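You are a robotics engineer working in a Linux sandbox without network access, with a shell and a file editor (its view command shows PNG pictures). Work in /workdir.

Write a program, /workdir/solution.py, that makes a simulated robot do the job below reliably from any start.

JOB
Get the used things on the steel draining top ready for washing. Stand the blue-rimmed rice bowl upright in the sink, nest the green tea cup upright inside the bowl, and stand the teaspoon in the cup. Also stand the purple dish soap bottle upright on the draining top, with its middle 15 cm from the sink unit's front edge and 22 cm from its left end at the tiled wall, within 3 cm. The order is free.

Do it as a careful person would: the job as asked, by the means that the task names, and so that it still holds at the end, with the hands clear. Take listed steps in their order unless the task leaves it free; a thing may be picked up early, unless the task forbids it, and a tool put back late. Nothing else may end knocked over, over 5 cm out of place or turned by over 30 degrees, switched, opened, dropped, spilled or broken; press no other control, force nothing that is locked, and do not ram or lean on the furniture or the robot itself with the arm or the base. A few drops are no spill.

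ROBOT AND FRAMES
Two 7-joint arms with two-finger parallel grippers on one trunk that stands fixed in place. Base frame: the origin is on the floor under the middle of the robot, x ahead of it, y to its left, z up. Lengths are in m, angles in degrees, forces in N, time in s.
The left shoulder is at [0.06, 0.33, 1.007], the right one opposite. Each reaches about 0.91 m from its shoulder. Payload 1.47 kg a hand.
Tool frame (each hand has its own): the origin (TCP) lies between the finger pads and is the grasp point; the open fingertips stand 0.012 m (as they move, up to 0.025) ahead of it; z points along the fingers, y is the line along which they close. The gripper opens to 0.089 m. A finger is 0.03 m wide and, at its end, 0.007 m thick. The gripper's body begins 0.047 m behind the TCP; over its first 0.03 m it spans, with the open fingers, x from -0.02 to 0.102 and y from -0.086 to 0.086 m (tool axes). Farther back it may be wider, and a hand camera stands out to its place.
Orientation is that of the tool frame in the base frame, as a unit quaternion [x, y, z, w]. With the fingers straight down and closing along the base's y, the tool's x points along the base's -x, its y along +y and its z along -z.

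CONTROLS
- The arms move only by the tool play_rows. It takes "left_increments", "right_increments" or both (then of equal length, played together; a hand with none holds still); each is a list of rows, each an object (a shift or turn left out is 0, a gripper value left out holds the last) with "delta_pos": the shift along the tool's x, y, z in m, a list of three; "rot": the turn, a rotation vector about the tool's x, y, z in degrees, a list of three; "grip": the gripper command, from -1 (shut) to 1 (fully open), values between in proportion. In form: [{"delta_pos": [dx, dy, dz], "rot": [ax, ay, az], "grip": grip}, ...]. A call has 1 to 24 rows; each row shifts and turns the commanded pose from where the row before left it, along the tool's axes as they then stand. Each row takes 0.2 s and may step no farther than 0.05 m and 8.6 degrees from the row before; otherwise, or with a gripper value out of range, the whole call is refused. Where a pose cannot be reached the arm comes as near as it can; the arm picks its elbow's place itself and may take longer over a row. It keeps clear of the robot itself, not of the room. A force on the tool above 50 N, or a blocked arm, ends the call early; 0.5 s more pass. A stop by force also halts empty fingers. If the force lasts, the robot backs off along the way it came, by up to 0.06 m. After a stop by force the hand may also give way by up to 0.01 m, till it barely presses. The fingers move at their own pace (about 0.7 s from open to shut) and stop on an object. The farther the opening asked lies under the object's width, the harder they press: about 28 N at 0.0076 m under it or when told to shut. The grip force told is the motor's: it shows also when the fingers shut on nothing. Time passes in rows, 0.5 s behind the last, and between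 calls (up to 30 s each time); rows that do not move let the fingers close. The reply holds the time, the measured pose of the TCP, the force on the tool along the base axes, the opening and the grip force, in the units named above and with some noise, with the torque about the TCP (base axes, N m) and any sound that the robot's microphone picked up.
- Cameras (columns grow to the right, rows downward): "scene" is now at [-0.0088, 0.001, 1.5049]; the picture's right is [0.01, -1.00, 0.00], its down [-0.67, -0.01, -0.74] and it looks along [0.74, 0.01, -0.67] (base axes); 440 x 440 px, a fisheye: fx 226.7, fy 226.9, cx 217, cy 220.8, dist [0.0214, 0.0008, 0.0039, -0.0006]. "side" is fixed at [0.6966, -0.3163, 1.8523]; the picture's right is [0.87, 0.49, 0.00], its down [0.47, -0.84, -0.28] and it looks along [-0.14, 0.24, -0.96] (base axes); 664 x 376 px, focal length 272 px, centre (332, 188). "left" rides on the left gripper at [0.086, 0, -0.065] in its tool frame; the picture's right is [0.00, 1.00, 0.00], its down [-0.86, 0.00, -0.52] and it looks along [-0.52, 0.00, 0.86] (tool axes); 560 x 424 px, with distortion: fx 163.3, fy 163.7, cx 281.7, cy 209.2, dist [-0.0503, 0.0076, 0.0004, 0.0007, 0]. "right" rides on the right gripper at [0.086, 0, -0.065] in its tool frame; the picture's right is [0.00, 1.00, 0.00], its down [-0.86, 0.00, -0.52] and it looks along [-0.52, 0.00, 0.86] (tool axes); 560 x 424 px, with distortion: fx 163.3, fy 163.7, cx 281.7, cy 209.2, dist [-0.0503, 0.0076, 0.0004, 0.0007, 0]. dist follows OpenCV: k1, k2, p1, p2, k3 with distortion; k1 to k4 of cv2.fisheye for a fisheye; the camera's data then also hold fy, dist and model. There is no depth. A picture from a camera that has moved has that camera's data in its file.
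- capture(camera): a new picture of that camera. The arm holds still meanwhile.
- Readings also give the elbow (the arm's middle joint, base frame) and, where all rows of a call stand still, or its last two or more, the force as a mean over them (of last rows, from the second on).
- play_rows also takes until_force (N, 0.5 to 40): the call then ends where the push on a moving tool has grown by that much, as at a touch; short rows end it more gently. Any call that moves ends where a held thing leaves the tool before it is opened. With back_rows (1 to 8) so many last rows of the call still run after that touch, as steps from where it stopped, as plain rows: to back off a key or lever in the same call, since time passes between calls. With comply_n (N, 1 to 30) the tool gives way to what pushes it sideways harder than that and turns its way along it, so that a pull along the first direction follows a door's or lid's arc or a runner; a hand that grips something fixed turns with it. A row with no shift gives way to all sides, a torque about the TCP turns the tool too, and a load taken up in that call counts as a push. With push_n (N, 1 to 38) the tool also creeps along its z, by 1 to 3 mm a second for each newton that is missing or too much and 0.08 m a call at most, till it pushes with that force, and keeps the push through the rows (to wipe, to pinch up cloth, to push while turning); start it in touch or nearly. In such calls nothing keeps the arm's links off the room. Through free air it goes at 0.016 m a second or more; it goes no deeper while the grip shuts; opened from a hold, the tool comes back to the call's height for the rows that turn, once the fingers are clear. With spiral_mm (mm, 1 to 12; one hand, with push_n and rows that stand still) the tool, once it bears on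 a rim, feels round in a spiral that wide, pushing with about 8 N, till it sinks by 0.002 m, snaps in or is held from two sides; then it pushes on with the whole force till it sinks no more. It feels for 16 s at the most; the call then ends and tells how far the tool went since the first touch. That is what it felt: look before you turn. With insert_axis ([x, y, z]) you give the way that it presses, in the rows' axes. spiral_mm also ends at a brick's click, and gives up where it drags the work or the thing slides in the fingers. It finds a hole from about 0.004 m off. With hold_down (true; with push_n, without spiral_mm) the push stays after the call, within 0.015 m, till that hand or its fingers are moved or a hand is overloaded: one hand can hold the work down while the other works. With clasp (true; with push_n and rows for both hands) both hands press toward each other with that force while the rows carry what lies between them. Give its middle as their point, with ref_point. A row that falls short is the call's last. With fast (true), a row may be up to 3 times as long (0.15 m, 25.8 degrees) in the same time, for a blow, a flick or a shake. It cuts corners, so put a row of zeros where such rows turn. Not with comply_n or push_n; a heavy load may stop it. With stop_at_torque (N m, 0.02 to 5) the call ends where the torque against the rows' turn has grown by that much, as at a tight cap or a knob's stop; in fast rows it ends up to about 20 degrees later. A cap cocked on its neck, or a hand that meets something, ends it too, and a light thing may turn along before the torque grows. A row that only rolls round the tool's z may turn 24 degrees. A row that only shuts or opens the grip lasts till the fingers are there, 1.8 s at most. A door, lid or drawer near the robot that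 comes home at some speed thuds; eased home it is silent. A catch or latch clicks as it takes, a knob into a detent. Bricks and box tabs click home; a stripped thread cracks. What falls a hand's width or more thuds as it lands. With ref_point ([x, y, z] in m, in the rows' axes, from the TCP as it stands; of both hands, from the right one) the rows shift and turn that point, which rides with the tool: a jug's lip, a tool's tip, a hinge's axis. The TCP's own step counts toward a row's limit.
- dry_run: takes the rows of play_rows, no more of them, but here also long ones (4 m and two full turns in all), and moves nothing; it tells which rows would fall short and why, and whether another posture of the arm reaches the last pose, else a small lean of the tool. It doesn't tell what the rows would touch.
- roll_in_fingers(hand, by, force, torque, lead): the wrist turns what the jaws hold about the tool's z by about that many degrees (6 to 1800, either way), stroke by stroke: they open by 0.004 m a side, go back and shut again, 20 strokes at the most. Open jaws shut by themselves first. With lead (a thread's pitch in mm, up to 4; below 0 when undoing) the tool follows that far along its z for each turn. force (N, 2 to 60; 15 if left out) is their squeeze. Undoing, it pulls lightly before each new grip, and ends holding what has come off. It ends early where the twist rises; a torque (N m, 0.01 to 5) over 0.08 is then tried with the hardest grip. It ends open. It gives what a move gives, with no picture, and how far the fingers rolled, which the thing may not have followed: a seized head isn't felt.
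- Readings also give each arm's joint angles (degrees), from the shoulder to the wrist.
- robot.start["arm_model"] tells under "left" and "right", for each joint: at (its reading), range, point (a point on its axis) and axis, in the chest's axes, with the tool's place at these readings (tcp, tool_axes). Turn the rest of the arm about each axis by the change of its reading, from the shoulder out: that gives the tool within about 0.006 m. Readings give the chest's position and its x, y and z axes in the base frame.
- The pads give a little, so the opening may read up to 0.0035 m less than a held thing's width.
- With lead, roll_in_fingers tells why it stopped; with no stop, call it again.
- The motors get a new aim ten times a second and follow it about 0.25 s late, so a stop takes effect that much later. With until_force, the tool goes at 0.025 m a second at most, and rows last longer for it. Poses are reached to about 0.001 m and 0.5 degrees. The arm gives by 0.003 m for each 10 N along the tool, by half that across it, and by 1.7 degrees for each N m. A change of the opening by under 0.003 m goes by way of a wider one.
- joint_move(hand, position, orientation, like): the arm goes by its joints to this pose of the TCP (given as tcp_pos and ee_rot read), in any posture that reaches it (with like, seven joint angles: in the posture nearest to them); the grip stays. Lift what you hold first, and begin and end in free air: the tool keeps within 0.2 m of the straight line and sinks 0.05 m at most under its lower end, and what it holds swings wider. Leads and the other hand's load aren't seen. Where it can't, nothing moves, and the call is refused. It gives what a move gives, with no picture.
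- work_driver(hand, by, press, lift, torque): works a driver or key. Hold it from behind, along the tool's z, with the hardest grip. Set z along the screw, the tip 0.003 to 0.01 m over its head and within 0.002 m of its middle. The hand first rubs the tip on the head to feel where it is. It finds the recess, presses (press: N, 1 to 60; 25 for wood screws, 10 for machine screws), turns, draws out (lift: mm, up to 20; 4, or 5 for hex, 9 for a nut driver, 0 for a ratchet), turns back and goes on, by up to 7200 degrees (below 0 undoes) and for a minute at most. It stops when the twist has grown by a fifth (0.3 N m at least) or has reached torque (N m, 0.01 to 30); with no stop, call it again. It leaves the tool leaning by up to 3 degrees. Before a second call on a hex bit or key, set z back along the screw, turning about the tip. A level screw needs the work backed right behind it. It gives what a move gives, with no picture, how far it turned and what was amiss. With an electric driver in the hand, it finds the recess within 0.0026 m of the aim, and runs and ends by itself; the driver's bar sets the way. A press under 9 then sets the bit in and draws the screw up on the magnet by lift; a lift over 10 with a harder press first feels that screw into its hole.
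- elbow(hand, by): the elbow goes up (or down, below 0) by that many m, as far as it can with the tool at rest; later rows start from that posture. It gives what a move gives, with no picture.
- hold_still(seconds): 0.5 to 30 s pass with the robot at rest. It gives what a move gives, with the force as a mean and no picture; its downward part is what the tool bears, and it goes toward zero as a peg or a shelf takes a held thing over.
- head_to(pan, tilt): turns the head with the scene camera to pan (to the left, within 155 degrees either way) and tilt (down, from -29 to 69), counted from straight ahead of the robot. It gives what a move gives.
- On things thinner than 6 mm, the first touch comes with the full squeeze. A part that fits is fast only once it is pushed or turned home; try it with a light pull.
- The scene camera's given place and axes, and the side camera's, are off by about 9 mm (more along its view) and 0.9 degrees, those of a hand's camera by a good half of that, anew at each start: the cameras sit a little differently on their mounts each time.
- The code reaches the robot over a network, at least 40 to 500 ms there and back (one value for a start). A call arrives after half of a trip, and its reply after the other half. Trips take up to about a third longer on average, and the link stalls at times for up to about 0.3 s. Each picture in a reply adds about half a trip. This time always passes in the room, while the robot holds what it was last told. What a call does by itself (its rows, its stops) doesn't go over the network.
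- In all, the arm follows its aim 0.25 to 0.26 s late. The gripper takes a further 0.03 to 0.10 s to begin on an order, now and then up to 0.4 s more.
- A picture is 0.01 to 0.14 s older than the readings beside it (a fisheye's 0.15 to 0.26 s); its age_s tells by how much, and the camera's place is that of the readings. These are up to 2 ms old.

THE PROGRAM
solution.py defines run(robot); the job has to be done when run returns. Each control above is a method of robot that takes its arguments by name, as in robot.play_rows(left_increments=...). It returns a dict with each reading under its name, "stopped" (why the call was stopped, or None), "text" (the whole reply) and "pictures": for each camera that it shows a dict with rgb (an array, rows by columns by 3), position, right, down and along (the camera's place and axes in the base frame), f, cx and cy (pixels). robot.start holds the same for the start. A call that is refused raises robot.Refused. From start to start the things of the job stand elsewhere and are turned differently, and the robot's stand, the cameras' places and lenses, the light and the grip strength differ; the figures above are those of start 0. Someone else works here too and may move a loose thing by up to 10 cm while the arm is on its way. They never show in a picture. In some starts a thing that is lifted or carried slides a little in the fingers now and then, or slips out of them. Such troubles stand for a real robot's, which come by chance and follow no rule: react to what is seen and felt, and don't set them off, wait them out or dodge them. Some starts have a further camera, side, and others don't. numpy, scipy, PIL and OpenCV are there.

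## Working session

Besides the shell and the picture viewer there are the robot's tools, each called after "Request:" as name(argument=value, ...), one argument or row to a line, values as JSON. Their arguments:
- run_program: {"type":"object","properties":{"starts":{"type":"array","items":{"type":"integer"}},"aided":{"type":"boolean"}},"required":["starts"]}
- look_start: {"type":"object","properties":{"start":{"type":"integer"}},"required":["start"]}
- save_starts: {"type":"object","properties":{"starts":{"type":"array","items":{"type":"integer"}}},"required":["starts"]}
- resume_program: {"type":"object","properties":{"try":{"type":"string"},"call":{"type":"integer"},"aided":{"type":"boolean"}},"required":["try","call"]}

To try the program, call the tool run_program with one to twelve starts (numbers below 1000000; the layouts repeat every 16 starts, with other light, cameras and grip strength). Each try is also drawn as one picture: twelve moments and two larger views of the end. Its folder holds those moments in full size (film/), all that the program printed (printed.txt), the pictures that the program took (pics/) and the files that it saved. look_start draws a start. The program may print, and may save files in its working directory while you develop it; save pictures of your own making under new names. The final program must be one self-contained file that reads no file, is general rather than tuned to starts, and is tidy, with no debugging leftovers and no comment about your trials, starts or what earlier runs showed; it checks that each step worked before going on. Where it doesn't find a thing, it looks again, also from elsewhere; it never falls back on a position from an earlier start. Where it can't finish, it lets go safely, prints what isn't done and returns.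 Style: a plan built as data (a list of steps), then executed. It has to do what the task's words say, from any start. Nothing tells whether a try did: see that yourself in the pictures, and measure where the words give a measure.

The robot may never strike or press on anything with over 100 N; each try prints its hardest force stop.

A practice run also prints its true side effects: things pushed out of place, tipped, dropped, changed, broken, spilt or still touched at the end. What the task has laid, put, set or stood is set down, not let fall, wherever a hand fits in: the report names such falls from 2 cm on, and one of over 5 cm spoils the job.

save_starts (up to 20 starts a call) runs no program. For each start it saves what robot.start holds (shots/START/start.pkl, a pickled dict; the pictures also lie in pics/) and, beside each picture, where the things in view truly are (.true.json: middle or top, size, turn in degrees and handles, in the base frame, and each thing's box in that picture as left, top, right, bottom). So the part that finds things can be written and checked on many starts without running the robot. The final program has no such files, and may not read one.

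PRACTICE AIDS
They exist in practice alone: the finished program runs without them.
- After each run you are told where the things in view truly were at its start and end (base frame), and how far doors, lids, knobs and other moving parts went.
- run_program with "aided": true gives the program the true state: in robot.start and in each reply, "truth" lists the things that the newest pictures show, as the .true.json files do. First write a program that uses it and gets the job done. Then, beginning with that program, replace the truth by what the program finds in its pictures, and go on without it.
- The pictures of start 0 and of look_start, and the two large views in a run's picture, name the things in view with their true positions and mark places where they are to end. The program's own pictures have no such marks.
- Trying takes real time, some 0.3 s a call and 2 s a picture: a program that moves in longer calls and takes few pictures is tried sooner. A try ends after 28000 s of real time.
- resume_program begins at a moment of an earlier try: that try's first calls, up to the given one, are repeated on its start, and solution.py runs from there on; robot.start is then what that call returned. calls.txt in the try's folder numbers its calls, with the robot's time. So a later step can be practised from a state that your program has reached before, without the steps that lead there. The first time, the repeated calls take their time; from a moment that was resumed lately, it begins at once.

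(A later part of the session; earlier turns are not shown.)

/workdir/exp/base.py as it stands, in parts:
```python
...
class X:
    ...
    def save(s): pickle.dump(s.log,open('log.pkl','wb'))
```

Request:
run_program(
  starts=[2000,2003,2004,2007,2008,2009,2010,2011,2012,2013,2014,2015],
)

```text
start 2000: the program ran to its end; ended at 407 s after 206 calls; force stops 0; side effects: none; picture: runs/023_start2000/film.png
truly, at the start (base frame, m): used rice bowl middle [0.495, 0.213, 0.831], turned -95.0 degrees; sink bowl top [0.59, -0.146, 0.64], turned -90.0 degrees; tea cup middle [0.625, 0.22, 0.839], turned -101.0 degrees; teaspoon middle [0.408, 0.428, 0.802], turned -140.0 degrees; dish soap bottle middle [0.781, -0.453, 0.894], turned -5.0 degrees; draining top top [0.55, 0.32, 0.8], turned -90.0 degrees; heater ignition button middle [0.738, 0.05, 1.093], slid to -0.0 (shut 0.0, open 0.005); heater outlet lever middle [0.652, -0.124, 0.94], turned to 0.0 degrees (shut 0.0, open 70.0); heater outlet hose middle [0.711, -0.022, 0.988], turned to 0.0 degrees (shut 0.0, open 40.0); heater temperature dial middle [0.753, 0.05, 1.093], turned to 100.0 degrees (shut 0.0, open 200.0); heater capacity slider middle [0.782, 0.083, 1.018], slid to 0.032 (shut 0.0, open 0.032); heater water valve middle [0.845, -0.131, 1.049], turned to 180.0 degrees (shut 0.0, open 180.0); net sponge middle [0.514, -0.472, 1.163], turned -85.0 degrees; cold tap handle middle [0.845, -0.185, 1.042], turned to 0.0 degrees (shut 0.0, open 150.0); cold tap spout middle [0.771, -0.235, 0.922], turned to 0.0 degrees (shut 0.0, open 100.0)
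truly, at the end (base frame, m): used rice bowl middle [0.518, -0.105, 0.671], turned -78.0 degrees; sink bowl top [0.59, -0.146, 0.64], turned -90.0 degrees; tea cup middle [0.519, -0.104, 0.687], turned -96.0 degrees; teaspoon middle [0.515, -0.125, 0.711], turned 82.0 degrees; dish soap bottle middle [0.501, 0.272, 0.894], turned 83.0 degrees; draining top top [0.55, 0.32, 0.8], turned -90.0 degrees; net sponge middle [0.514, -0.472, 1.163], turned -85.0 degrees
truly, parts that move: heater ignition button slides from 0 (shut) to 5 (open) mm: -0 at the start, -0 to -0 on the way, -0 at the end; heater outlet lever turns from 0 (shut) to 70 (open) degrees: 0 at the start, 0 to 0 on the way, 0 at the end; heater outlet hose turns from 0 (shut) to 40 (open) degrees: 0 at the start, 0 to 0 on the way, 0 at the end; heater temperature dial turns from 0 (shut) to 200 (open) degrees: 100 at the start, 100 to 100 on the way, 100 at the end; heater capacity slider slides from 0 (shut) to 32 (open) mm: 32 at the start, 32 to 32 on the way, 32 at the end; heater water valve turns from 0 (shut) to 180 (open) degrees: 180 at the start, 180 to 180 on the way, 180 at the end; cold tap handle turns from 0 (shut) to 150 (open) degrees: 0 at the start, 0 to 0 on the way, 0 at the end; cold tap spout turns from 0 (shut) to 100 (open) degrees: 0 at the start, 0 to 0 on the way, 0 at the end
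Done: stand the bowl in the sink
Done: nest the cup in the bowl
Done: stand the spoon in the cup
Done: stand the soap on the draining top

start 2003: the program ran to its end; ended at 306 s after 172 calls; force stops 0; side effects: none; picture: runs/023_start2003/film.png
truly, at the start (base frame, m): used rice bowl middle [0.3, 0.35, 0.831], turned 82.0 degrees; sink bowl top [0.49, -0.146, 0.64], turned -90.0 degrees; tea cup middle [0.516, 0.236, 0.839], turned 146.0 degrees; teaspoon middle [0.42, 0.449, 0.802], turned 178.0 degrees; dish soap bottle middle [0.525, -0.468, 0.894], turned 146.0 degrees; draining top top [0.45, 0.32, 0.8], turned -90.0 degrees; heater ignition button middle [0.638, 0.05, 1.093], slid to -0.0 (shut 0.0, open 0.005); heater temperature dial middle [0.653, 0.05, 1.093], turned to 100.0 degrees (shut 0.0, open 200.0); heater outlet hose middle [0.611, -0.022, 0.988], turned to 0.0 degrees (shut 0.0, open 40.0); heater outlet lever middle [0.552, -0.124, 0.94], turned to 0.0 degrees (shut 0.0, open 70.0); heater capacity slider middle [0.682, 0.083, 1.018], slid to 0.032 (shut 0.0, open 0.032); heater water valve middle [0.745, -0.131, 1.049], turned to 180.0 degrees (shut 0.0, open 180.0); heater gas cock middle [0.7, 0.42, 1.007], turned to 90.0 degrees (shut 0.0, open 90.0); microfibre cloth middle [0.623, 0.334, 1.404], its own corners [[0.551, 0.297, 1.324], [0.691, 0.356, 1.332], [0.69, 0.372, 1.337], [0.544, 0.318, 1.341]], 9% lying open; microfibre cloth middle [0.622, 0.334, 1.408], its own corners [[0.566, 0.276, 1.33], [0.69, 0.352, 1.329], [0.68, 0.376, 1.332], [0.544, 0.338, 1.34]], 15% lying open; heater battery drawer middle [0.729, 0.225, 1.076], slid to 0.0 (shut 0.0, open 0.085)
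truly, at the end (base frame, m): used rice bowl middle [0.415, -0.101, 0.671], turned 21.0 degrees; sink bowl top [0.49, -0.146, 0.64], turned -90.0 degrees; tea cup middle [0.415, -0.102, 0.687], turned 146.0 degrees; teaspoon middle [0.404, -0.118, 0.71], turned 59.0 degrees; dish soap bottle middle [0.396, 0.272, 0.894], turned -79.0 degrees; draining top top [0.45, 0.32, 0.8], turned -90.0 degrees; net sponge middle [0.414, -0.472, 1.163], turned -85.0 degrees
truly, parts that move: heater ignition button slides from 0 (shut) to 5 (open) mm: -0 at the start, -0 to -0 on the way, -0 at the end; heater temperature dial turns from 0 (shut) to 200 (open) degrees: 100 at the start, 100 to 100 on the way, 100 at the end; heater outlet hose turns from 0 (shut) to 40 (open) degrees: 0 at the start, 0 to 0 on the way, 0 at the end; heater outlet lever turns from 0 (shut) to 70 (open) degrees: 0 at the start, 0 to 0 on the way, 0 at the end; heater capacity slider slides from 0 (shut) to 32 (open) mm: 32 at the start, 32 to 32 on the way, 32 at the end; heater water valve turns from 0 (shut) to 180 (open) degrees: 180 at the start, 180 to 180 on the way, 180 at the end; heater gas cock turns from 0 (shut) to 90 (open) degrees: 90 at the start, 90 to 90 on the way, 90 at the end; heater battery drawer slides from 0 (shut) to 85 (open) mm: 0 at the start, 0 to 0 on the way, 0 at the end
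Done: stand the bowl in the sink
Done: nest the cup in the bowl
Done: stand the spoon in the cup
Done: stand the soap on the draining top

start 2004: the program ran to its end; ended at 1043 s after 634 calls; force stops 0; side effects: none; picture: runs/023_start2004/film.png
truly, at the start (base frame, m): used rice bowl middle [0.399, 0.344, 0.831], turned -140.0 degrees; sink bowl top [0.54, -0.146, 0.64], turned -90.0 degrees; tea cup middle [0.507, 0.191, 0.839], turned 177.0 degrees; teaspoon middle [0.594, 0.261, 0.802], turned -179.0 degrees; dish soap bottle middle [0.637, -0.474, 0.894], turned 12.0 degrees; draining top top [0.5, 0.32, 0.8], turned -90.0 degrees; heater outlet hose middle [0.661, -0.022, 0.988], turned to 0.0 degrees (shut 0.0, open 40.0); heater outlet lever middle [0.602, -0.124, 0.94], turned to 0.0 degrees (shut 0.0, open 70.0); heater capacity slider middle [0.732, 0.083, 1.018], slid to 0.032 (shut 0.0, open 0.032); heater water valve middle [0.795, -0.131, 1.049], turned to 180.0 degrees (shut 0.0, open 180.0); cold tap handle middle [0.795, -0.185, 1.042], turned to 0.0 degrees (shut 0.0, open 150.0); cold tap spout middle [0.721, -0.235, 0.922], turned to 0.0 degrees (shut 0.0, open 100.0); microfibre cloth middle [0.673, 0.334, 1.404], its own corners [[0.601, 0.297, 1.324], [0.741, 0.356, 1.332], [0.74, 0.372, 1.337], [0.594, 0.318, 1.341]], 9% lying open; microfibre cloth middle [0.672, 0.334, 1.408], its own corners [[0.616, 0.276, 1.33], [0.74, 0.352, 1.329], [0.73, 0.376, 1.332], [0.594, 0.338, 1.34]], 15% lying open; heater gas cock middle [0.75, 0.42, 1.007], turned to 90.0 degrees (shut 0.0, open 90.0)
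truly, at the end (base frame, m): used rice bowl middle [0.461, -0.116, 0.671], turned -167.0 degrees; sink bowl top [0.54, -0.146, 0.64], turned -90.0 degrees; tea cup middle [0.462, -0.114, 0.687], turned 116.0 degrees; teaspoon middle [0.45, -0.133, 0.712], turned 61.0 degrees; dish soap bottle middle [0.448, 0.271, 0.894], turned 80.0 degrees; draining top top [0.5, 0.32, 0.8], turned -90.0 degrees; net sponge middle [0.464, -0.472, 1.163], turned -85.0 degrees
truly, parts that move: heater outlet hose turns from 0 (shut) to 40 (open) degrees: 0 at the start, 0 to 0 on the way, 0 at the end; heater outlet lever turns from 0 (shut) to 70 (open) degrees: 0 at the start, 0 to 0 on the way, 0 at the end; heater capacity slider slides from 0 (shut) to 32 (open) mm: 32 at the start, 32 to 32 on the way, 32 at the end; heater water valve turns from 0 (shut) to 180 (open) degrees: 180 at the start, 180 to 180 on the way, 180 at the end; cold tap handle turns from 0 (shut) to 150 (open) degrees: 0 at the start, 0 to 0 on the way, 0 at the end; cold tap spout turns from 0 (shut) to 100 (open) degrees: 0 at the start, 0 to 0 on the way, 0 at the end; heater gas cock turns from 0 (shut) to 90 (open) degrees: 90 at the start, 90 to 90 on the way, 90 at the end; spare gas cock turns from 0 (shut) to 90 (open) degrees: 0 at the start, 0 to 0 on the way, 0 at the end
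nest the cup in the bowl: the left arm did not arrive: stopped in row 5 (left hand): the held thing left the tool; the commanded pose is now the measured one
nest the cup in the bowl: the left arm did not arrive: stopped in row 8 (left hand): the held thing left the tool; the commanded pose is now the measured one
stand the soap on the draining top: the bottle has slid in the fingers
stand the soap on the draining top: the bottle has slid in the fingers
Done: stand the bowl in the sink
Done: nest the cup in the bowl
Done: stand the spoon in the cup
Done: stand the soap on the draining top

start 2007: the program ran to its end; ended at 431 s after 210 calls; force stops 0; side effects: none; picture: runs/023_start2007/film.png
truly, at the start (base frame, m): used rice bowl middle [0.421, 0.357, 0.831], turned -148.0 degrees; sink bowl top [0.59, -0.146, 0.64], turned -90.0 degrees; tea cup middle [0.47, 0.213, 0.839], turned -56.0 degrees; teaspoon middle [0.527, 0.381, 0.802], turned -90.0 degrees; dish soap bottle middle [0.685, -0.467, 0.894], turned 86.0 degrees; draining top top [0.55, 0.32, 0.8], turned -90.0 degrees; heater outlet lever middle [0.652, -0.124, 0.94], turned to 0.0 degrees (shut 0.0, open 70.0); heater outlet hose middle [0.711, -0.022, 0.988], turned to 0.0 degrees (shut 0.0, open 40.0); heater ignition button middle [0.738, 0.05, 1.093], slid to -0.0 (shut 0.0, open 0.005); heater temperature dial middle [0.753, 0.05, 1.093], turned to 100.0 degrees (shut 0.0, open 200.0)
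truly, at the end (base frame, m): used rice bowl middle [0.514, -0.1, 0.671], turned 147.0 degrees; sink bowl top [0.59, -0.146, 0.64], turned -90.0 degrees; tea cup middle [0.515, -0.1, 0.687], turned -52.0 degrees; teaspoon middle [0.503, -0.118, 0.711], turned 60.0 degrees; dish soap bottle middle [0.499, 0.274, 0.894], turned -161.0 degrees; draining top top [0.55, 0.32, 0.8], turned -90.0 degrees; net sponge middle [0.514, -0.472, 1.163], turned -85.0 degrees
truly, parts that move: heater outlet lever turns from 0 (shut) to 70 (open) degrees: 0 at the start, 0 to 0 on the way, 0 at the end; heater outlet hose turns from 0 (shut) to 40 (open) degrees: 0 at the start, 0 to 0 on the way, 0 at the end; heater ignition button slides from 0 (shut) to 5 (open) mm: -0 at the start, -0 to -0 on the way, -0 at the end; heater temperature dial turns from 0 (shut) to 200 (open) degrees: 100 at the start, 100 to 100 on the way, 100 at the end; heater capacity slider slides from 0 (shut) to 32 (open) mm: 32 at the start, 32 to 32 on the way, 32 at the end; heater water valve turns from 0 (shut) to 180 (open) degrees: 180 at the start, 180 to 180 on the way, 180 at the end; cold tap spout turns from 0 (shut) to 100 (open) degrees: 0 at the start, 0 to 0 on the way, 0 at the end; cold tap handle turns from 0 (shut) to 150 (open) degrees: 0 at the start, 0 to 0 on the way, 0 at the end
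stand the spoon in the cup: the left arm did not arrive: stopped in row 1 (left hand): the held thing left the tool; the commanded pose is now the measured one
Done: stand the bowl in the sink
Done: nest the cup in the bowl
Done: stand the spoon in the cup
Done: stand the soap on the draining top

start 2008: the program ran to its end; ended at 307 s after 163 calls; force stops 0; side effects: none; picture: runs/023_start2008/film.png
truly, at the start (base frame, m): used rice bowl middle [0.435, 0.21, 0.831], turned -119.0 degrees; sink bowl top [0.59, -0.146, 0.64], turned -90.0 degrees; tea cup middle [0.642, 0.27, 0.839], turned 104.0 degrees; teaspoon middle [0.441, 0.387, 0.802], turned 132.0 degrees; dish soap bottle middle [0.795, -0.438, 0.894], turned -128.0 degrees; draining top top [0.55, 0.32, 0.8], turned -90.0 degrees; heater outlet lever middle [0.652, -0.124, 0.94], turned to 0.0 degrees (shut 0.0, open 70.0); heater outlet hose middle [0.711, -0.022, 0.988], turned to 0.0 degrees (shut 0.0, open 40.0); heater ignition button middle [0.738, 0.05, 1.093], slid to -0.0 (shut 0.0, open 0.005); heater temperature dial middle [0.753, 0.05, 1.093], turned to 100.0 degrees (shut 0.0, open 200.0); net sponge middle [0.514, -0.472, 1.163], turned -85.0 degrees; microfibre cloth middle [0.723, 0.334, 1.404], its own corners [[0.651, 0.297, 1.324], [0.791, 0.356, 1.332], [0.79, 0.372, 1.337], [0.644, 0.318, 1.341]], 9% lying open; microfibre cloth middle [0.722, 0.334, 1.408], its own corners [[0.666, 0.276, 1.33], [0.79, 0.352, 1.329], [0.78, 0.376, 1.332], [0.644, 0.338, 1.34]], 15% lying open; heater capacity slider middle [0.782, 0.083, 1.018], slid to 0.032 (shut 0.0, open 0.032)
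truly, at the end (base frame, m): used rice bowl middle [0.514, -0.098, 0.671], turned -107.0 degrees; sink bowl top [0.59, -0.146, 0.64], turned -90.0 degrees; tea cup middle [0.514, -0.099, 0.687], turned 100.0 degrees; teaspoon middle [0.509, -0.12, 0.711], turned 80.0 degrees; dish soap bottle middle [0.501, 0.277, 0.894], turned -61.0 degrees; draining top top [0.55, 0.32, 0.8], turned -90.0 degrees; net sponge middle [0.514, -0.472, 1.163], turned -85.0 degrees
truly, parts that move: heater outlet lever turns from 0 (shut) to 70 (open) degrees: 0 at the start, 0 to 0 on the way, 0 at the end; heater outlet hose turns from 0 (shut) to 40 (open) degrees: 0 at the start, 0 to 0 on the way, 0 at the end; heater ignition button slides from 0 (shut) to 5 (open) mm: -0 at the start, -0 to -0 on the way, -0 at the end; heater temperature dial turns from 0 (shut) to 200 (open) degrees: 100 at the start, 100 to 100 on the way, 100 at the end; heater capacity slider slides from 0 (shut) to 32 (open) mm: 32 at the start, 32 to 32 on the way, 32 at the end; cold tap spout turns from 0 (shut) to 100 (open) degrees: 0 at the start, 0 to 0 on the way, 0 at the end; cold tap handle turns from 0 (shut) to 150 (open) degrees: 0 at the start, 0 to 0 on the way, 0 at the end; heater battery drawer slides from 0 (shut) to 85 (open) mm: 0 at the start, 0 to 0 on the way, 0 at the end
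Done: stand the bowl in the sink
Done: nest the cup in the bowl
Done: stand the spoon in the cup
Done: stand the soap on the draining top

start 2009: the program ran to its end; ended at 356 s after 205 calls; force stops 0; side effects: none; picture: runs/023_start2009/film.png
truly, at the start (base frame, m): used rice bowl middle [0.42, 0.248, 0.831], turned 170.0 degrees; sink bowl top [0.59, -0.146, 0.64], turned -90.0 degrees; tea cup middle [0.581, 0.191, 0.839], turned 12.0 degrees; teaspoon middle [0.464, 0.391, 0.802], turned -17.0 degrees; dish soap bottle middle [0.805, -0.443, 0.894], turned 67.0 degrees; draining top top [0.55, 0.32, 0.8], turned -90.0 degrees; microfibre cloth middle [0.723, 0.334, 1.404], its own corners [[0.651, 0.297, 1.324], [0.791, 0.356, 1.332], [0.79, 0.372, 1.337], [0.644, 0.318, 1.341]], 9% lying open; microfibre cloth middle [0.722, 0.334, 1.408], its own corners [[0.666, 0.276, 1.33], [0.79, 0.352, 1.329], [0.78, 0.376, 1.332], [0.644, 0.338, 1.34]], 15% lying open; heater outlet lever middle [0.652, -0.124, 0.94], turned to 0.0 degrees (shut 0.0, open 70.0); heater gas cock middle [0.8, 0.42, 1.007], turned to 90.0 degrees (shut 0.0, open 90.0); lower rail arm middle [0.757, 0.35, 1.44], turned to 0.0 degrees (shut 0.0, open 50.0); heater ignition button middle [0.738, 0.05, 1.093], slid to -0.0 (shut 0.0, open 0.005); heater battery drawer middle [0.829, 0.225, 1.076], slid to 0.0 (shut 0.0, open 0.085); heater temperature dial middle [0.753, 0.05, 1.093], turned to 100.0 degrees (shut 0.0, open 200.0); heater outlet hose middle [0.711, -0.022, 0.988], turned to 0.0 degrees (shut 0.0, open 40.0); upper rail arm middle [0.755, 0.348, 1.47], turned to -0.0 degrees (shut 0.0, open 50.0)
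truly, at the end (base frame, m): used rice bowl middle [0.516, -0.103, 0.671], turned 178.0 degrees; sink bowl top [0.59, -0.146, 0.64], turned -90.0 degrees; tea cup middle [0.514, -0.103, 0.687], turned 7.0 degrees; teaspoon middle [0.507, -0.124, 0.712], turned 82.0 degrees; dish soap bottle middle [0.499, 0.272, 0.894], turned 140.0 degrees; draining top top [0.55, 0.32, 0.8], turned -90.0 degrees; net sponge middle [0.514, -0.472, 1.163], turned -85.0 degrees
truly, parts that move: heater outlet lever turns from 0 (shut) to 70 (open) degrees: 0 at the start, 0 to 0 on the way, 0 at the end; heater gas cock turns from 0 (shut) to 90 (open) degrees: 90 at the start, 90 to 90 on the way, 90 at the end; lower rail arm turns from 0 (shut) to 50 (open) degrees: 0 at the start, 0 to 0 on the way, 0 at the end; heater ignition button slides from 0 (shut) to 5 (open) mm: -0 at the start, -0 to -0 on the way, -0 at the end; heater battery drawer slides from 0 (shut) to 85 (open) mm: 0 at the start, 0 to 0 on the way, 0 at the end; heater temperature dial turns from 0 (shut) to 200 (open) degrees: 100 at the start, 100 to 100 on the way, 100 at the end; heater outlet hose turns from 0 (shut) to 40 (open) degrees: 0 at the start, 0 to 0 on the way, 0 at the end; upper rail arm turns from 0 (shut) to 50 (open) degrees: -0 at the start, -0 to -0 on the way, -0 at the end
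stand the spoon in the cup: the left arm did not arrive: stopped in row 7 (left hand): the held thing left the tool; the commanded pose is now the measured one
Done: stand the bowl in the sink
Done: nest the cup in the bowl
Done: stand the spoon in the cup
Done: stand the soap on the draining top

start 2010: the program ran to its end; ended at 363 s after 191 calls; force stops 0; side effects: none; picture: runs/023_start2010/film.png
truly, at the start (base frame, m): used rice bowl middle [0.463, 0.373, 0.831], turned 45.0 degrees; sink bowl top [0.59, -0.146, 0.64], turned -90.0 degrees; tea cup middle [0.4, 0.173, 0.839], turned 70.0 degrees; teaspoon middle [0.64, 0.372, 0.802], turned -88.0 degrees; dish soap bottle middle [0.756, -0.473, 0.894], turned -166.0 degrees; draining top top [0.55, 0.32, 0.8], turned -90.0 degrees; heater outlet lever middle [0.652, -0.124, 0.94], turned to 0.0 degrees (shut 0.0, open 70.0); heater outlet hose middle [0.711, -0.022, 0.988], turned to 0.0 degrees (shut 0.0, open 40.0); heater ignition button middle [0.738, 0.05, 1.093], slid to -0.0 (shut 0.0, open 0.005); heater temperature dial middle [0.753, 0.05, 1.093], turned to 100.0 degrees (shut 0.0, open 200.0)
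truly, at the end (base frame, m): used rice bowl middle [0.521, -0.1, 0.671], turned 5.0 degrees; sink bowl top [0.59, -0.146, 0.64], turned -90.0 degrees; tea cup middle [0.521, -0.101, 0.687], turned 68.0 degrees; teaspoon middle [0.513, -0.122, 0.711], turned 73.0 degrees; dish soap bottle middle [0.497, 0.272, 0.894], turned -62.0 degrees; draining top top [0.55, 0.32, 0.8], turned -90.0 degrees; net sponge middle [0.514, -0.472, 1.163], turned -85.0 degrees
truly, parts that move: heater outlet lever turns from 0 (shut) to 70 (open) degrees: 0 at the start, 0 to 0 on the way, 0 at the end; heater outlet hose turns from 0 (shut) to 40 (open) degrees: 0 at the start, 0 to 0 on the way, 0 at the end; heater ignition button slides from 0 (shut) to 5 (open) mm: -0 at the start, -0 to -0 on the way, -0 at the end; heater temperature dial turns from 0 (shut) to 200 (open) degrees: 100 at the start, 100 to 100 on the way, 100 at the end; cold tap spout turns from 0 (shut) to 100 (open) degrees: 0 at the start, 0 to 0 on the way, 0 at the end; heater capacity slider slides from 0 (shut) to 32 (open) mm: 32 at the start, 32 to 32 on the way, 32 at the end; heater water valve turns from 0 (shut) to 180 (open) degrees: 180 at the start, 180 to 180 on the way, 180 at the end; cold tap handle turns from 0 (shut) to 150 (open) degrees: 0 at the start, 0 to 0 on the way, 0 at the end
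Done: stand the bowl in the sink
Done: nest the cup in the bowl
Done: stand the spoon in the cup
Done: stand the soap on the draining top

start 2011: the program ran to its end; ended at 382 s after 198 calls; force stops 0; side effects: none; picture: runs/023_start2011/film.png
truly, at the start (base frame, m): used rice bowl middle [0.414, 0.397, 0.831], turned 134.0 degrees; sink bowl top [0.59, -0.146, 0.64], turned -90.0 degrees; tea cup middle [0.683, 0.191, 0.839], turned 114.0 degrees; teaspoon middle [0.535, 0.395, 0.802], turned -98.0 degrees; dish soap bottle middle [0.767, -0.447, 0.894], turned -110.0 degrees; draining top top [0.55, 0.32, 0.8], turned -90.0 degrees; heater outlet lever middle [0.652, -0.124, 0.94], turned to 0.0 degrees (shut 0.0, open 70.0); heater outlet hose middle [0.711, -0.022, 0.988], turned to 0.0 degrees (shut 0.0, open 40.0); heater ignition button middle [0.738, 0.05, 1.093], slid to -0.0 (shut 0.0, open 0.005); heater temperature dial middle [0.753, 0.05, 1.093], turned to 100.0 degrees (shut 0.0, open 200.0); net sponge middle [0.514, -0.472, 1.163], turned -85.0 degrees; heater battery drawer middle [0.829, 0.225, 1.076], slid to 0.0 (shut 0.0, open 0.085)
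truly, at the end (base frame, m): used rice bowl middle [0.517, -0.101, 0.671], turned 98.0 degrees; sink bowl top [0.59, -0.146, 0.64], turned -90.0 degrees; tea cup middle [0.517, -0.102, 0.687], turned 52.0 degrees; teaspoon middle [0.505, -0.119, 0.711], turned 61.0 degrees; dish soap bottle middle [0.496, 0.27, 0.894], turned -21.0 degrees; draining top top [0.55, 0.32, 0.8], turned -90.0 degrees; net sponge middle [0.514, -0.472, 1.163], turned -85.0 degrees
truly, parts that move: heater outlet lever turns from 0 (shut) to 70 (open) degrees: 0 at the start, 0 to 0 on the way, 0 at the end; heater outlet hose turns from 0 (shut) to 40 (open) degrees: 0 at the start, 0 to 0 on the way, 0 at the end; heater ignition button slides from 0 (shut) to 5 (open) mm: -0 at the start, -0 to -0 on the way, -0 at the end; heater temperature dial turns from 0 (shut) to 200 (open) degrees: 100 at the start, 100 to 100 on the way, 100 at the end; heater battery drawer slides from 0 (shut) to 85 (open) mm: 0 at the start, 0 to 0 on the way, 0 at the end; cold tap spout turns from 0 (shut) to 100 (open) degrees: 0 at the start, 0 to 0 on the way, 0 at the end; heater water valve turns from 0 (shut) to 180 (open) degrees: 180 at the start, 180 to 180 on the way, 180 at the end; cold tap handle turns from 0 (shut) to 150 (open) degrees: 0 at the start, 0 to 0 on the way, 0 at the end
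Done: stand the bowl in the sink
Done: nest the cup in the bowl
Done: stand the spoon in the cup
Done: stand the soap on the draining top

start 2012: the program ran to its end; ended at 526 s after 251 calls; force stops 0; side effects: none; picture: runs/023_start2012/film.png
truly, at the start (base frame, m): used rice bowl middle [0.342, 0.398, 0.831], turned 0.0 degrees; sink bowl top [0.54, -0.146, 0.64], turned -90.0 degrees; tea cup middle [0.59, 0.182, 0.839], turned 177.0 degrees; teaspoon middle [0.493, 0.321, 0.802], turned -17.0 degrees; dish soap bottle middle [0.746, -0.396, 0.894], turned 97.0 degrees; draining top top [0.5, 0.32, 0.8], turned -90.0 degrees; heater gas cock middle [0.75, 0.42, 1.007], turned to 90.0 degrees (shut 0.0, open 90.0); heater outlet lever middle [0.602, -0.124, 0.94], turned to 0.0 degrees (shut 0.0, open 70.0); microfibre cloth middle [0.673, 0.334, 1.404], its own corners [[0.601, 0.297, 1.324], [0.741, 0.356, 1.332], [0.74, 0.372, 1.337], [0.594, 0.318, 1.341]], 9% lying open; microfibre cloth middle [0.672, 0.334, 1.408], its own corners [[0.616, 0.276, 1.33], [0.74, 0.352, 1.329], [0.73, 0.376, 1.332], [0.594, 0.338, 1.34]], 15% lying open; heater outlet hose middle [0.661, -0.022, 0.988], turned to 0.0 degrees (shut 0.0, open 40.0); heater ignition button middle [0.688, 0.05, 1.093], slid to -0.0 (shut 0.0, open 0.005); heater battery drawer middle [0.779, 0.225, 1.076], slid to 0.0 (shut 0.0, open 0.085); heater temperature dial middle [0.703, 0.05, 1.093], turned to 100.0 degrees (shut 0.0, open 200.0); lower rail arm middle [0.707, 0.35, 1.44], turned to 0.0 degrees (shut 0.0, open 50.0); spare gas cock middle [0.75, 0.332, 0.897], turned to 0.0 degrees (shut 0.0, open 90.0)
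truly, at the end (base frame, m): used rice bowl middle [0.466, -0.105, 0.671], turned -39.0 degrees; sink bowl top [0.54, -0.146, 0.64], turned -90.0 degrees; tea cup middle [0.467, -0.106, 0.687], turned -19.0 degrees; teaspoon middle [0.457, -0.125, 0.711], turned 60.0 degrees; dish soap bottle middle [0.45, 0.27, 0.894], turned 159.0 degrees; draining top top [0.5, 0.32, 0.8], turned -90.0 degrees; net sponge middle [0.464, -0.472, 1.163], turned -85.0 degrees
truly, parts that move: heater gas cock turns from 0 (shut) to 90 (open) degrees: 90 at the start, 90 to 90 on the way, 90 at the end; heater outlet lever turns from 0 (shut) to 70 (open) degrees: 0 at the start, 0 to 0 on the way, 0 at the end; heater outlet hose turns from 0 (shut) to 40 (open) degrees: 0 at the start, 0 to 0 on the way, 0 at the end; heater ignition button slides from 0 (shut) to 5 (open) mm: -0 at the start, -0 to -0 on the way, -0 at the end; heater battery drawer slides from 0 (shut) to 85 (open) mm: 0 at the start, 0 to 0 on the way, 0 at the end; heater temperature dial turns from 0 (shut) to 200 (open) degrees: 100 at the start, 100 to 100 on the way, 100 at the end; lower rail arm turns from 0 (shut) to 50 (open) degrees: 0 at the start, 0 to 0 on the way, 0 at the end; spare gas cock turns from 0 (shut) to 90 (open) degrees: 0 at the start, 0 to 0 on the way, 0 at the end
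nest the cup in the bowl: the left arm did not arrive: stopped in row 9 (left hand): the held thing left the tool; the commanded pose is now the measured one
Done: stand the bowl in the sink
Done: nest the cup in the bowl
Done: stand the spoon in the cup
Done: stand the soap on the draining top

start 2013: the program ran to its end; ended at 337 s after 166 calls; force stops 0; side effects: none; picture: runs/023_start2013/film.png
truly, at the start (base frame, m): used rice bowl middle [0.414, 0.29, 0.831], turned 96.0 degrees; sink bowl top [0.54, -0.146, 0.64], turned -90.0 degrees; tea cup middle [0.566, 0.177, 0.839], turned 86.0 degrees; teaspoon middle [0.396, 0.426, 0.802], turned 139.0 degrees; dish soap bottle middle [0.745, -0.454, 0.894], turned -113.0 degrees; draining top top [0.5, 0.32, 0.8], turned -90.0 degrees; heater gas cock middle [0.75, 0.42, 1.007], turned to 90.0 degrees (shut 0.0, open 90.0); heater outlet lever middle [0.602, -0.124, 0.94], turned to 0.0 degrees (shut 0.0, open 70.0); microfibre cloth middle [0.673, 0.334, 1.404], its own corners [[0.601, 0.297, 1.324], [0.741, 0.356, 1.332], [0.74, 0.372, 1.337], [0.594, 0.318, 1.341]], 9% lying open; microfibre cloth middle [0.672, 0.334, 1.408], its own corners [[0.616, 0.276, 1.33], [0.74, 0.352, 1.329], [0.73, 0.376, 1.332], [0.594, 0.338, 1.34]], 15% lying open; heater battery drawer middle [0.779, 0.225, 1.076], slid to 0.0 (shut 0.0, open 0.085); heater outlet hose middle [0.661, -0.022, 0.988], turned to 0.0 degrees (shut 0.0, open 40.0); heater ignition button middle [0.688, 0.05, 1.093], slid to -0.0 (shut 0.0, open 0.005); spare gas cock middle [0.75, 0.332, 0.897], turned to 0.0 degrees (shut 0.0, open 90.0); heater temperature dial middle [0.703, 0.05, 1.093], turned to 100.0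 degrees (shut 0.0, open 200.0); lower rail arm middle [0.707, 0.35, 1.44], turned to 0.0 degrees (shut 0.0, open 50.0)
truly, at the end (base frame, m): used rice bowl middle [0.468, -0.099, 0.671], turned 92.0 degrees; sink bowl top [0.54, -0.146, 0.64], turned -90.0 degrees; tea cup middle [0.469, -0.098, 0.687], turned 91.0 degrees; teaspoon middle [0.465, -0.118, 0.71], turned 80.0 degrees; dish soap bottle middle [0.449, 0.272, 0.894], turned -21.0 degrees; draining top top [0.5, 0.32, 0.8], turned -90.0 degrees; net sponge middle [0.464, -0.472, 1.163], turned -85.0 degrees
truly, parts that move: heater gas cock turns from 0 (shut) to 90 (open) degrees: 90 at the start, 90 to 90 on the way, 90 at the end; heater outlet lever turns from 0 (shut) to 70 (open) degrees: 0 at the start, 0 to 0 on the way, 0 at the end; heater battery drawer slides from 0 (shut) to 85 (open) mm: 0 at the start, 0 to 0 on the way, 0 at the end; heater outlet hose turns from 0 (shut) to 40 (open) degrees: 0 at the start, 0 to 0 on the way, 0 at the end; heater ignition button slides from 0 (shut) to 5 (open) mm: -0 at the start, -0 to -0 on the way, -0 at the end; spare gas cock turns from 0 (shut) to 90 (open) degrees: 0 at the start, 0 to 0 on the way, 0 at the end; heater temperature dial turns from 0 (shut) to 200 (open) degrees: 100 at the start, 100 to 100 on the way, 100 at the end; lower rail arm turns from 0 (shut) to 50 (open) degrees: 0 at the start, 0 to 0 on the way, 0 at the end
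Done: stand the bowl in the sink
Done: nest the cup in the bowl
Done: stand the spoon in the cup
Done: stand the soap on the draining top

start 2014: the program ran to its end; ended at 489 s after 200 calls; force stops 0; side effects: bench cup tipped; bench cup was dropped, not set down; picture: runs/023_start2014/film.png
truly, at the start (base frame, m): used rice bowl middle [0.397, 0.329, 0.831], turned -82.0 degrees; sink bowl top [0.59, -0.146, 0.64], turned -90.0 degrees; tea cup middle [0.543, 0.207, 0.839], turned -39.0 degrees; teaspoon middle [0.573, 0.405, 0.802], turned -68.0 degrees; dish soap bottle middle [0.759, -0.453, 0.894], turned -152.0 degrees; draining top top [0.55, 0.32, 0.8], turned -90.0 degrees; heater outlet lever middle [0.652, -0.124, 0.94], turned to 0.0 degrees (shut 0.0, open 70.0); heater ignition button middle [0.738, 0.05, 1.093], slid to -0.0 (shut 0.0, open 0.005); heater outlet hose middle [0.711, -0.022, 0.988], turned to 0.0 degrees (shut 0.0, open 40.0); heater temperature dial middle [0.753, 0.05, 1.093], turned to 100.0 degrees (shut 0.0, open 200.0); net sponge middle [0.514, -0.472, 1.163], turned -85.0 degrees; microfibre cloth middle [0.723, 0.334, 1.404], its own corners [[0.651, 0.297, 1.324], [0.791, 0.356, 1.332], [0.79, 0.372, 1.337], [0.644, 0.318, 1.341]], 9% lying open; heater capacity slider middle [0.782, 0.083, 1.018], slid to 0.032 (shut 0.0, open 0.032); microfibre cloth middle [0.722, 0.334, 1.408], its own corners [[0.666, 0.276, 1.33], [0.79, 0.352, 1.329], [0.78, 0.376, 1.332], [0.644, 0.338, 1.34]], 15% lying open
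truly, at the end (base frame, m): used rice bowl middle [0.516, -0.127, 0.671], turned 72.0 degrees; sink bowl top [0.59, -0.146, 0.64], turned -90.0 degrees; tea cup middle [0.528, -0.032, 0.67], turned 11.0 degrees; teaspoon middle [0.573, 0.405, 0.802], turned -68.0 degrees; dish soap bottle middle [0.501, 0.274, 0.894], turned -61.0 degrees; draining top top [0.55, 0.32, 0.8], turned -90.0 degrees; net sponge middle [0.514, -0.472, 1.163], turned -85.0 degrees
truly, parts that move: heater outlet lever turns from 0 (shut) to 70 (open) degrees: 0 at the start, 0 to 0 on the way, 0 at the end; heater ignition button slides from 0 (shut) to 5 (open) mm: -0 at the start, -0 to -0 on the way, -0 at the end; heater outlet hose turns from 0 (shut) to 40 (open) degrees: 0 at the start, 0 to 0 on the way, 0 at the end; heater temperature dial turns from 0 (shut) to 200 (open) degrees: 100 at the start, 100 to 100 on the way, 100 at the end; heater capacity slider slides from 0 (shut) to 32 (open) mm: 32 at the start, 32 to 32 on the way, 32 at the end; cold tap spout turns from 0 (shut) to 100 (open) degrees: 0 at the start, 0 to 0 on the way, 0 at the end; heater water valve turns from 0 (shut) to 180 (open) degrees: 180 at the start, 180 to 180 on the way, 180 at the end; cold tap handle turns from 0 (shut) to 150 (open) degrees: 0 at the start, 0 to 0 on the way, 0 at the end
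stand the bowl in the sink: the bowl is not where it was
nest the cup in the bowl: the left arm did not arrive: stopped in row 2 (left hand): the held thing left the tool; the commanded pose is now the measured one
nest the cup in the bowl: no clear way to take the cup
nest the cup in the bowl: no clear way to take the cup
nest the cup in the bowl: no clear way to take the cup
nest the cup in the bowl: no clear way to take the cup
nest the cup in the bowl: no clear way to take the cup
nest the cup in the bowl: no clear way to take the cup
nest the cup in the bowl: no clear way to take the cup
nest the cup in the bowl: no clear way to take the cup
nest the cup in the bowl: no clear way to take the cup
nest the cup in the bowl: no clear way to take the cup
nest the cup in the bowl: no clear way to take the cup
nest the cup in the bowl: no clear way to take the cup
nest the cup in the bowl: no clear way to take the cup
nest the cup in the bowl: no clear way to take the cup
nest the cup in the bowl: no clear way to take the cup
nest the cup in the bowl: no clear way to take the cup
nest the cup in the bowl: no clear way to take the cup
nest the cup in the bowl: no clear way to take the cup
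nest the cup in the bowl: no clear way to take the cup
Done: stand the bowl in the sink
Not done: nest the cup in the bowl
Not done: stand the spoon in the cup
Done: stand the soap on the draining top

start 2015: the program ran to its end; ended at 274 s after 159 calls; force stops 0; side effects: none; picture: runs/023_start2015/film.png
truly, at the start (base frame, m): used rice bowl middle [0.375, 0.379, 0.831], turned -2.0 degrees; sink bowl top [0.54, -0.146, 0.64], turned -90.0 degrees; tea cup middle [0.464, 0.21, 0.839], turned 23.0 degrees; teaspoon middle [0.53, 0.435, 0.802], turned 157.0 degrees; dish soap bottle middle [0.649, -0.463, 0.894], turned 156.0 degrees; draining top top [0.5, 0.32, 0.8], turned -90.0 degrees; heater ignition button middle [0.688, 0.05, 1.093], slid to -0.0 (shut 0.0, open 0.005); heater outlet hose middle [0.661, -0.021, 0.988], turned to 0.0 degrees (shut 0.0, open 40.0); heater temperature dial middle [0.703, 0.05, 1.093], turned to 100.0 degrees (shut 0.0, open 200.0); heater outlet lever middle [0.602, -0.124, 0.94], turned to 0.0 degrees (shut 0.0, open 70.0); heater capacity slider middle [0.732, 0.083, 1.018], slid to 0.032 (shut 0.0, open 0.032); microfibre cloth middle [0.673, 0.334, 1.404], its own corners [[0.601, 0.297, 1.324], [0.741, 0.356, 1.332], [0.74, 0.372, 1.337], [0.594, 0.318, 1.341]], 9% lying open; microfibre cloth middle [0.672, 0.334, 1.408], its own corners [[0.616, 0.276, 1.33], [0.739, 0.352, 1.329], [0.73, 0.377, 1.332], [0.594, 0.338, 1.34]], 15% lying open; heater water valve middle [0.795, -0.131, 1.049], turned to 180.0 degrees (shut 0.0, open 180.0)
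truly, at the end (base frame, m): used rice bowl middle [0.465, -0.099, 0.671], turned -21.0 degrees; sink bowl top [0.54, -0.146, 0.64], turned -90.0 degrees; tea cup middle [0.464, -0.099, 0.687], turned 26.0 degrees; teaspoon middle [0.453, -0.118, 0.711], turned 60.0 degrees; dish soap bottle middle [0.447, 0.27, 0.894], turned -98.0 degrees; draining top top [0.5, 0.32, 0.8], turned -90.0 degrees; net sponge middle [0.465, -0.472, 1.163], turned -85.0 degrees
truly, parts that move: heater ignition button slides from 0 (shut) to 5 (open) mm: -0 at the start, -0 to -0 on the way, -0 at the end; heater outlet hose turns from 0 (shut) to 40 (open) degrees: 0 at the start, 0 to 0 on the way, 0 at the end; heater temperature dial turns from 0 (shut) to 200 (open) degrees: 100 at the start, 100 to 100 on the way, 100 at the end; heater outlet lever turns from 0 (shut) to 70 (open) degrees: 0 at the start, 0 to 0 on the way, 0 at the end; heater capacity slider slides from 0 (shut) to 32 (open) mm: 32 at the start, 32 to 32 on the way, 32 at the end; heater water valve turns from 0 (shut) to 180 (open) degrees: 180 at the start, 180 to 180 on the way, 180 at the end; cold tap handle turns from 0 (shut) to 150 (open) degrees: 0 at the start, 0 to 0 on the way, 0 at the end; cold tap spout turns from 0 (shut) to 100 (open) degrees: 0 at the start, 0 to 0 on the way, 0 at the end
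Done: stand the bowl in the sink
Done: nest the cup in the bowl
Done: stand the spoon in the cup
Done: stand the soap on the draining top
```

View /workdir/runs/023_start2014/film.png

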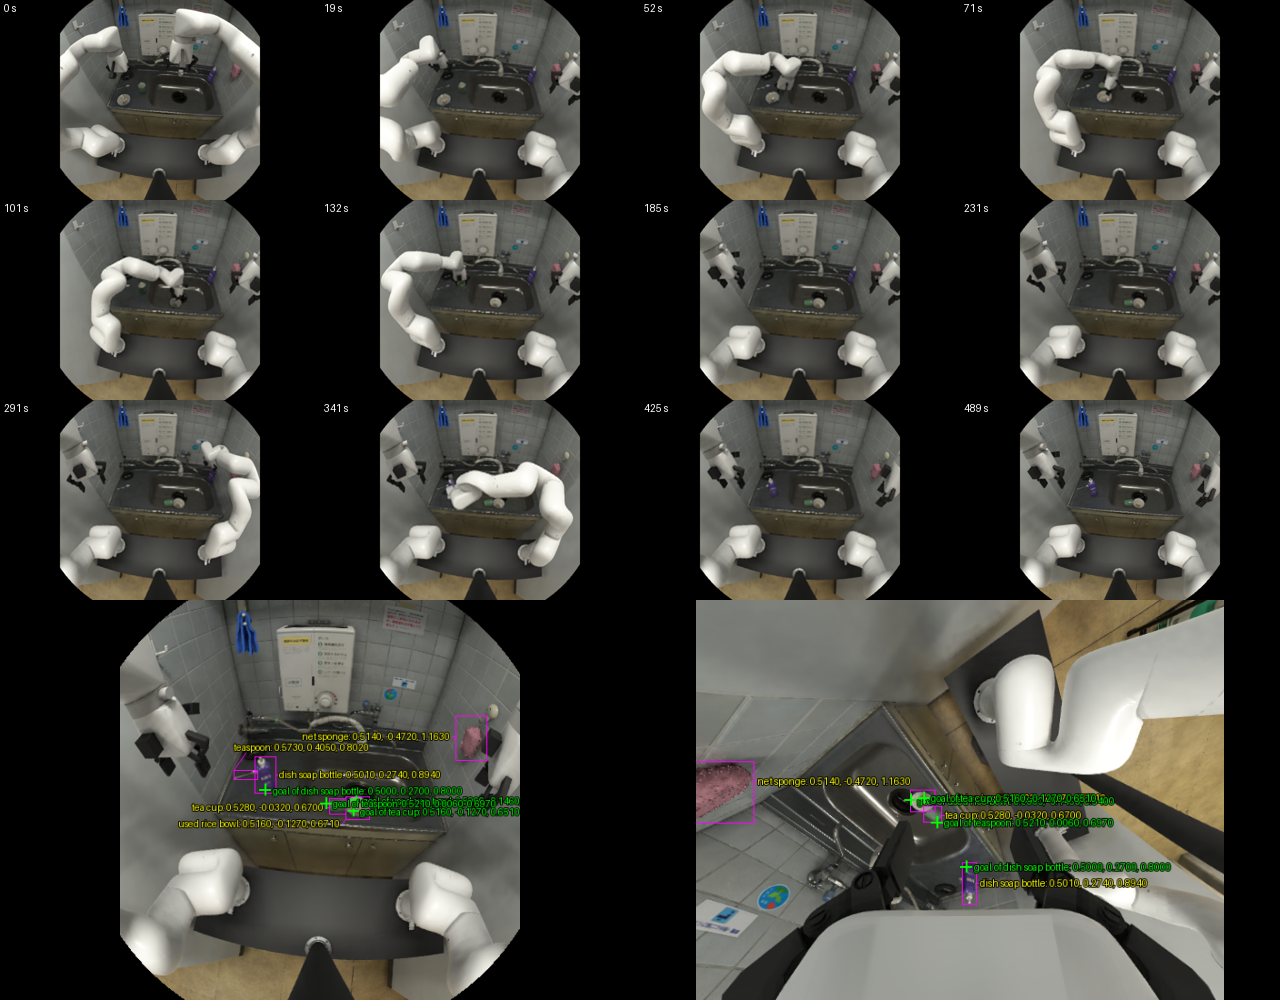

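```bash
cd /workdir; ls runs/023_start2014 runs/023_start2014/pics | tr '\n' ' ' | cut -c1-900; echo; sed -n 58,84p runs/023_start2014/calls.txt | cut -c1-170; grep -n 'left the' runs/023_*/calls.txt | cut -c1-200
```

```text
runs/023_start2014: calls.txt film film.png pics printed.txt solution.py  runs/023_start2014/pics: 000_left.json 000_left.png 000_right.json 000_right.png 000_scene.json 000_scene.png 000_side.json 000_side.png 005_right.json 005_right.png 010_left.json 010_left.png 015_left.json 015_left.png 019_left.json 019_left.png 024_left.json 024_left.png 031_left.json 031_left.png 035_left.json 035_left.png 040_left.json 040_left.png 049_left.json 049_left.png 054_left.json 054_left.png 063_left.json 063_left.png 066_left.json 066_left.png 071_left.json 071_left.png 076_left.json 076_left.png 080_left.json 080_left.png 090_left.json 090_left.png 093_left.json 093_left.png 098_left.json 098_left.png 103_left.json 103_left.png 108_left.json 108_left.png 113_left.json 113_left.png 118_left.json 118_left.png 123_left.json 123_left.png 128_left.json 128_left.png 133_left.json 133_left.png 138_left.jso

58 121.7 s play_rows
59 123.0 s hold_still
60 123.2 s capture
61 125.4 s play_rows
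62 126.6 s play_rows
63 127.8 s hold_still
64 128.1 s capture
65 132.1 s play_rows
66 134.1 s play_rows
67 135.2 s play_rows
68 137.1 s play_rows
69 138.7 s play_rows
70 140.3 s joint_move
71 141.6 s hold_still
72 141.8 s capture
73 144.5 s joint_move
74 145.8 s hold_still
75 146.0 s capture
76 154.3 s joint_move
77 160.7 s joint_move
78 161.9 s hold_still
79 162.2 s capture
80 169.3 s joint_move
81 174.8 s joint_move
82 176.1 s hold_still
83 176.3 s capture
84 184.9 s joint_move
```

```bash
cd /workdir && python - <<'E'
from PIL import Image, ImageDraw
import glob
def sheet(files,name,cols=3,w=400):
    h=int(w*424/560); im=Image.new('RGB',(w*cols,h*((len(files)+cols-1)//cols)))
    for k,f in enumerate(files):
        a=Image.open(f).resize((w,h)); ImageDraw.Draw(a).text((4,4),f[5:].replace('/pics/',' '),fill='red'); im.paste(a,(k%cols*w,k//cols*h))
    im.save(name)
sheet(['runs/023_start2014/pics/%03d_left.png'%k for k in (63,66,71,76,80,90)],'pics/t.png')
E
for r in 2004 2012 2007 2009; do echo $r; ls runs/023_start$r/pics/*png | wc -l; done; cat runs/023_start2014/pics/066_left.json | tr -d ' \n' | cut -c1-500; sed -n 1,70p exp/fake.py
```

```text
2004
133
2012
55
2007
47
2009
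45
{"position":[0.6108,0.2058,1.0486],"right":[-0.0001,-1.0,-0.0041],"down":[-0.8982,-0.0017,0.4396],"along":[-0.4396,0.0036,-0.8982],"f":163.3,"cx":281.7,"cy":209.2,"fy":163.7,"dist":[-0.0503,0.0076,0.0004,0.0007,0],"model":"radial","age_s":0.036}
# kinematic stand-in that runs the real step logic with perfect perception
exec(open('/workdir/exp/offline.py').read().split("if __name__")[0])
LOG=[]; dbg=lambda *a: None
def _go(a,poses):
    q=a.joints
    for T in poses:
        for _ in range(3): q=a.model.approach(q[None],T[None])[0]
    setq(a.world,a,q); a.world.just_seen.clear()
    if a.held: a.world.truth[a.held.name]=a.tool@a.in_hand
def _trace(a,poses,push_n=None,**k):
    if not a.links_clear(poses): raise Trouble('no room to go on')
    before=a.tool; _go(a,poses)
    if push_n:
        w=a.world; th=min(w.things.values(),key=lambda t: t.distance(before[:3,3]+0.02*before[:3,2]))
        d=(a.tool-before)[:3,3]*[1,1,0]; P=w.truth[th.name]
        if th is w.cup: ax=unit(P[:3,2]*[1,1,0]); d=0.5*d+0.5*ax*(d@ax)
        w.truth[th.name]=shift(d)@P; LOG.append('draw %s'%np.round(d[:2],3))
def _feel(a,T,force=3.0,step=0.004):
    hit=step==0.001 or force==2.5
    if step==0.001: T=shift(0.005*UP)@T
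    if force==2.5: T=a.down
    _trace(a,[blend(a.aim,T,u) for u in np.linspace(0,1,8)]); return hit
def _width(a,*ws):
    a.width=ws[-1]; o=a.want.width if len(ws)==2 and ws[-1]==0 and ws[0]==a.want.width+0.004 else ws[-1]
    a.world.readings[a.name+'_opening']=o; return o
Arm.trace,Arm.feel,Arm.set_width=_trace,_feel,_width
def _study(w,v,wanted=None):
    for t in w.things.values():
        if all(a.held is not t for a in w.arms.values()):
            t.pose=w.truth[t.name]; t.doubt=0.004
            if t is wanted: w.just_seen.add(t)
    return True
class _V:
    def __init__(s,a): s.place=a.tool@CAMERA_MOUNT
World.study=_study; World.picture=lambda w,a:_V(a); World.bears_out=lambda *a:True
def _hold(w,a): a.held.pose=a.tool@a.in_hand; return 1
World.check_hold=_hold
_lu,_rf,_pu,_lg=line_up,reach_for,pick_up,let_go
def line_up(a,p,pl): a.down=_lu(a,p,pl); return a.down
def reach_for(a,t,g,q): a.want=g; return _rf(a,t,g,q)
def pick_up(a,t,p): _pu(a,t,p); LOG.append('pick %s %s w%.3f %.1f'%(a.name[0],desc(a.tool),p.grip.width,p.cost))
def let_go(a,t,wd):
    if a.held: P=a.tool@a.in_hand; LOG.append('set %s t%d'%(np.round(a.world.on_unit(carry(P,t.middle)),2),tilt_of(P)))
    _lg(a,t,wd)
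def print(*a,**k):
    if k: __import__('builtins').print(*a,**k)
    else: LOG.append(str(a[0]).split(': ')[-1])
def world_for(s,seed=0,done=()):
    w=mk(s); w.random=np.random.default_rng(seed)
    for st in PLAN:
        if st.thing in done:
            P=st.places(w); w.things[st.thing].pose=P.poses[np.argmin(P.costs+w.random.uniform(0,.01,len(P.costs)))]
    w.truth={n:t.pose for n,t in w.things.items()}
    w.surveyed=False
    for a in list(w.arms.values())[::-1]: persist(park,a)
    w.surveyed=True; LOG.clear()
    return w
def drop(w,th,where,rest,rng):
    """a random resting pose that touches nothing"""
    for _ in range(5000):
        x,y=rng.uniform((0.02,-0.45),(0.45,0.48)) if where!='left' else rng.uniform((0.08,0.03),(0.36,0.11))
        if where=='right': y=rng.uniform(-0.42,-0.2)
        lv=SINK_FLOOR if where!='top' else TOP
        P=turn(UP,rng.uniform(0,360))@rest; P=w.unit@shift([*([x,y]-carry(P,th.middle)[:2]),lv])@P
        pts=w.on_unit(carry(P,th.spheres[:,:3])); c=w.on_unit(carry(P,th.middle))
        if where=='top':
            if (surface_distance(c*[1,1,0]+(TOP-0.03)*UP)>-0.02): continue
        elif (inside_sink(pts)<th.spheres[:,3]).any() or np.linalg.norm((c-DRAIN)[:2])<DRAIN_RADIUS: continue
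        if w.room_for(th,P[None])[0]>-0.002: th.pose=w.truth[th.name]=P; return c
def trial(s,name,where,rest,seed):
```

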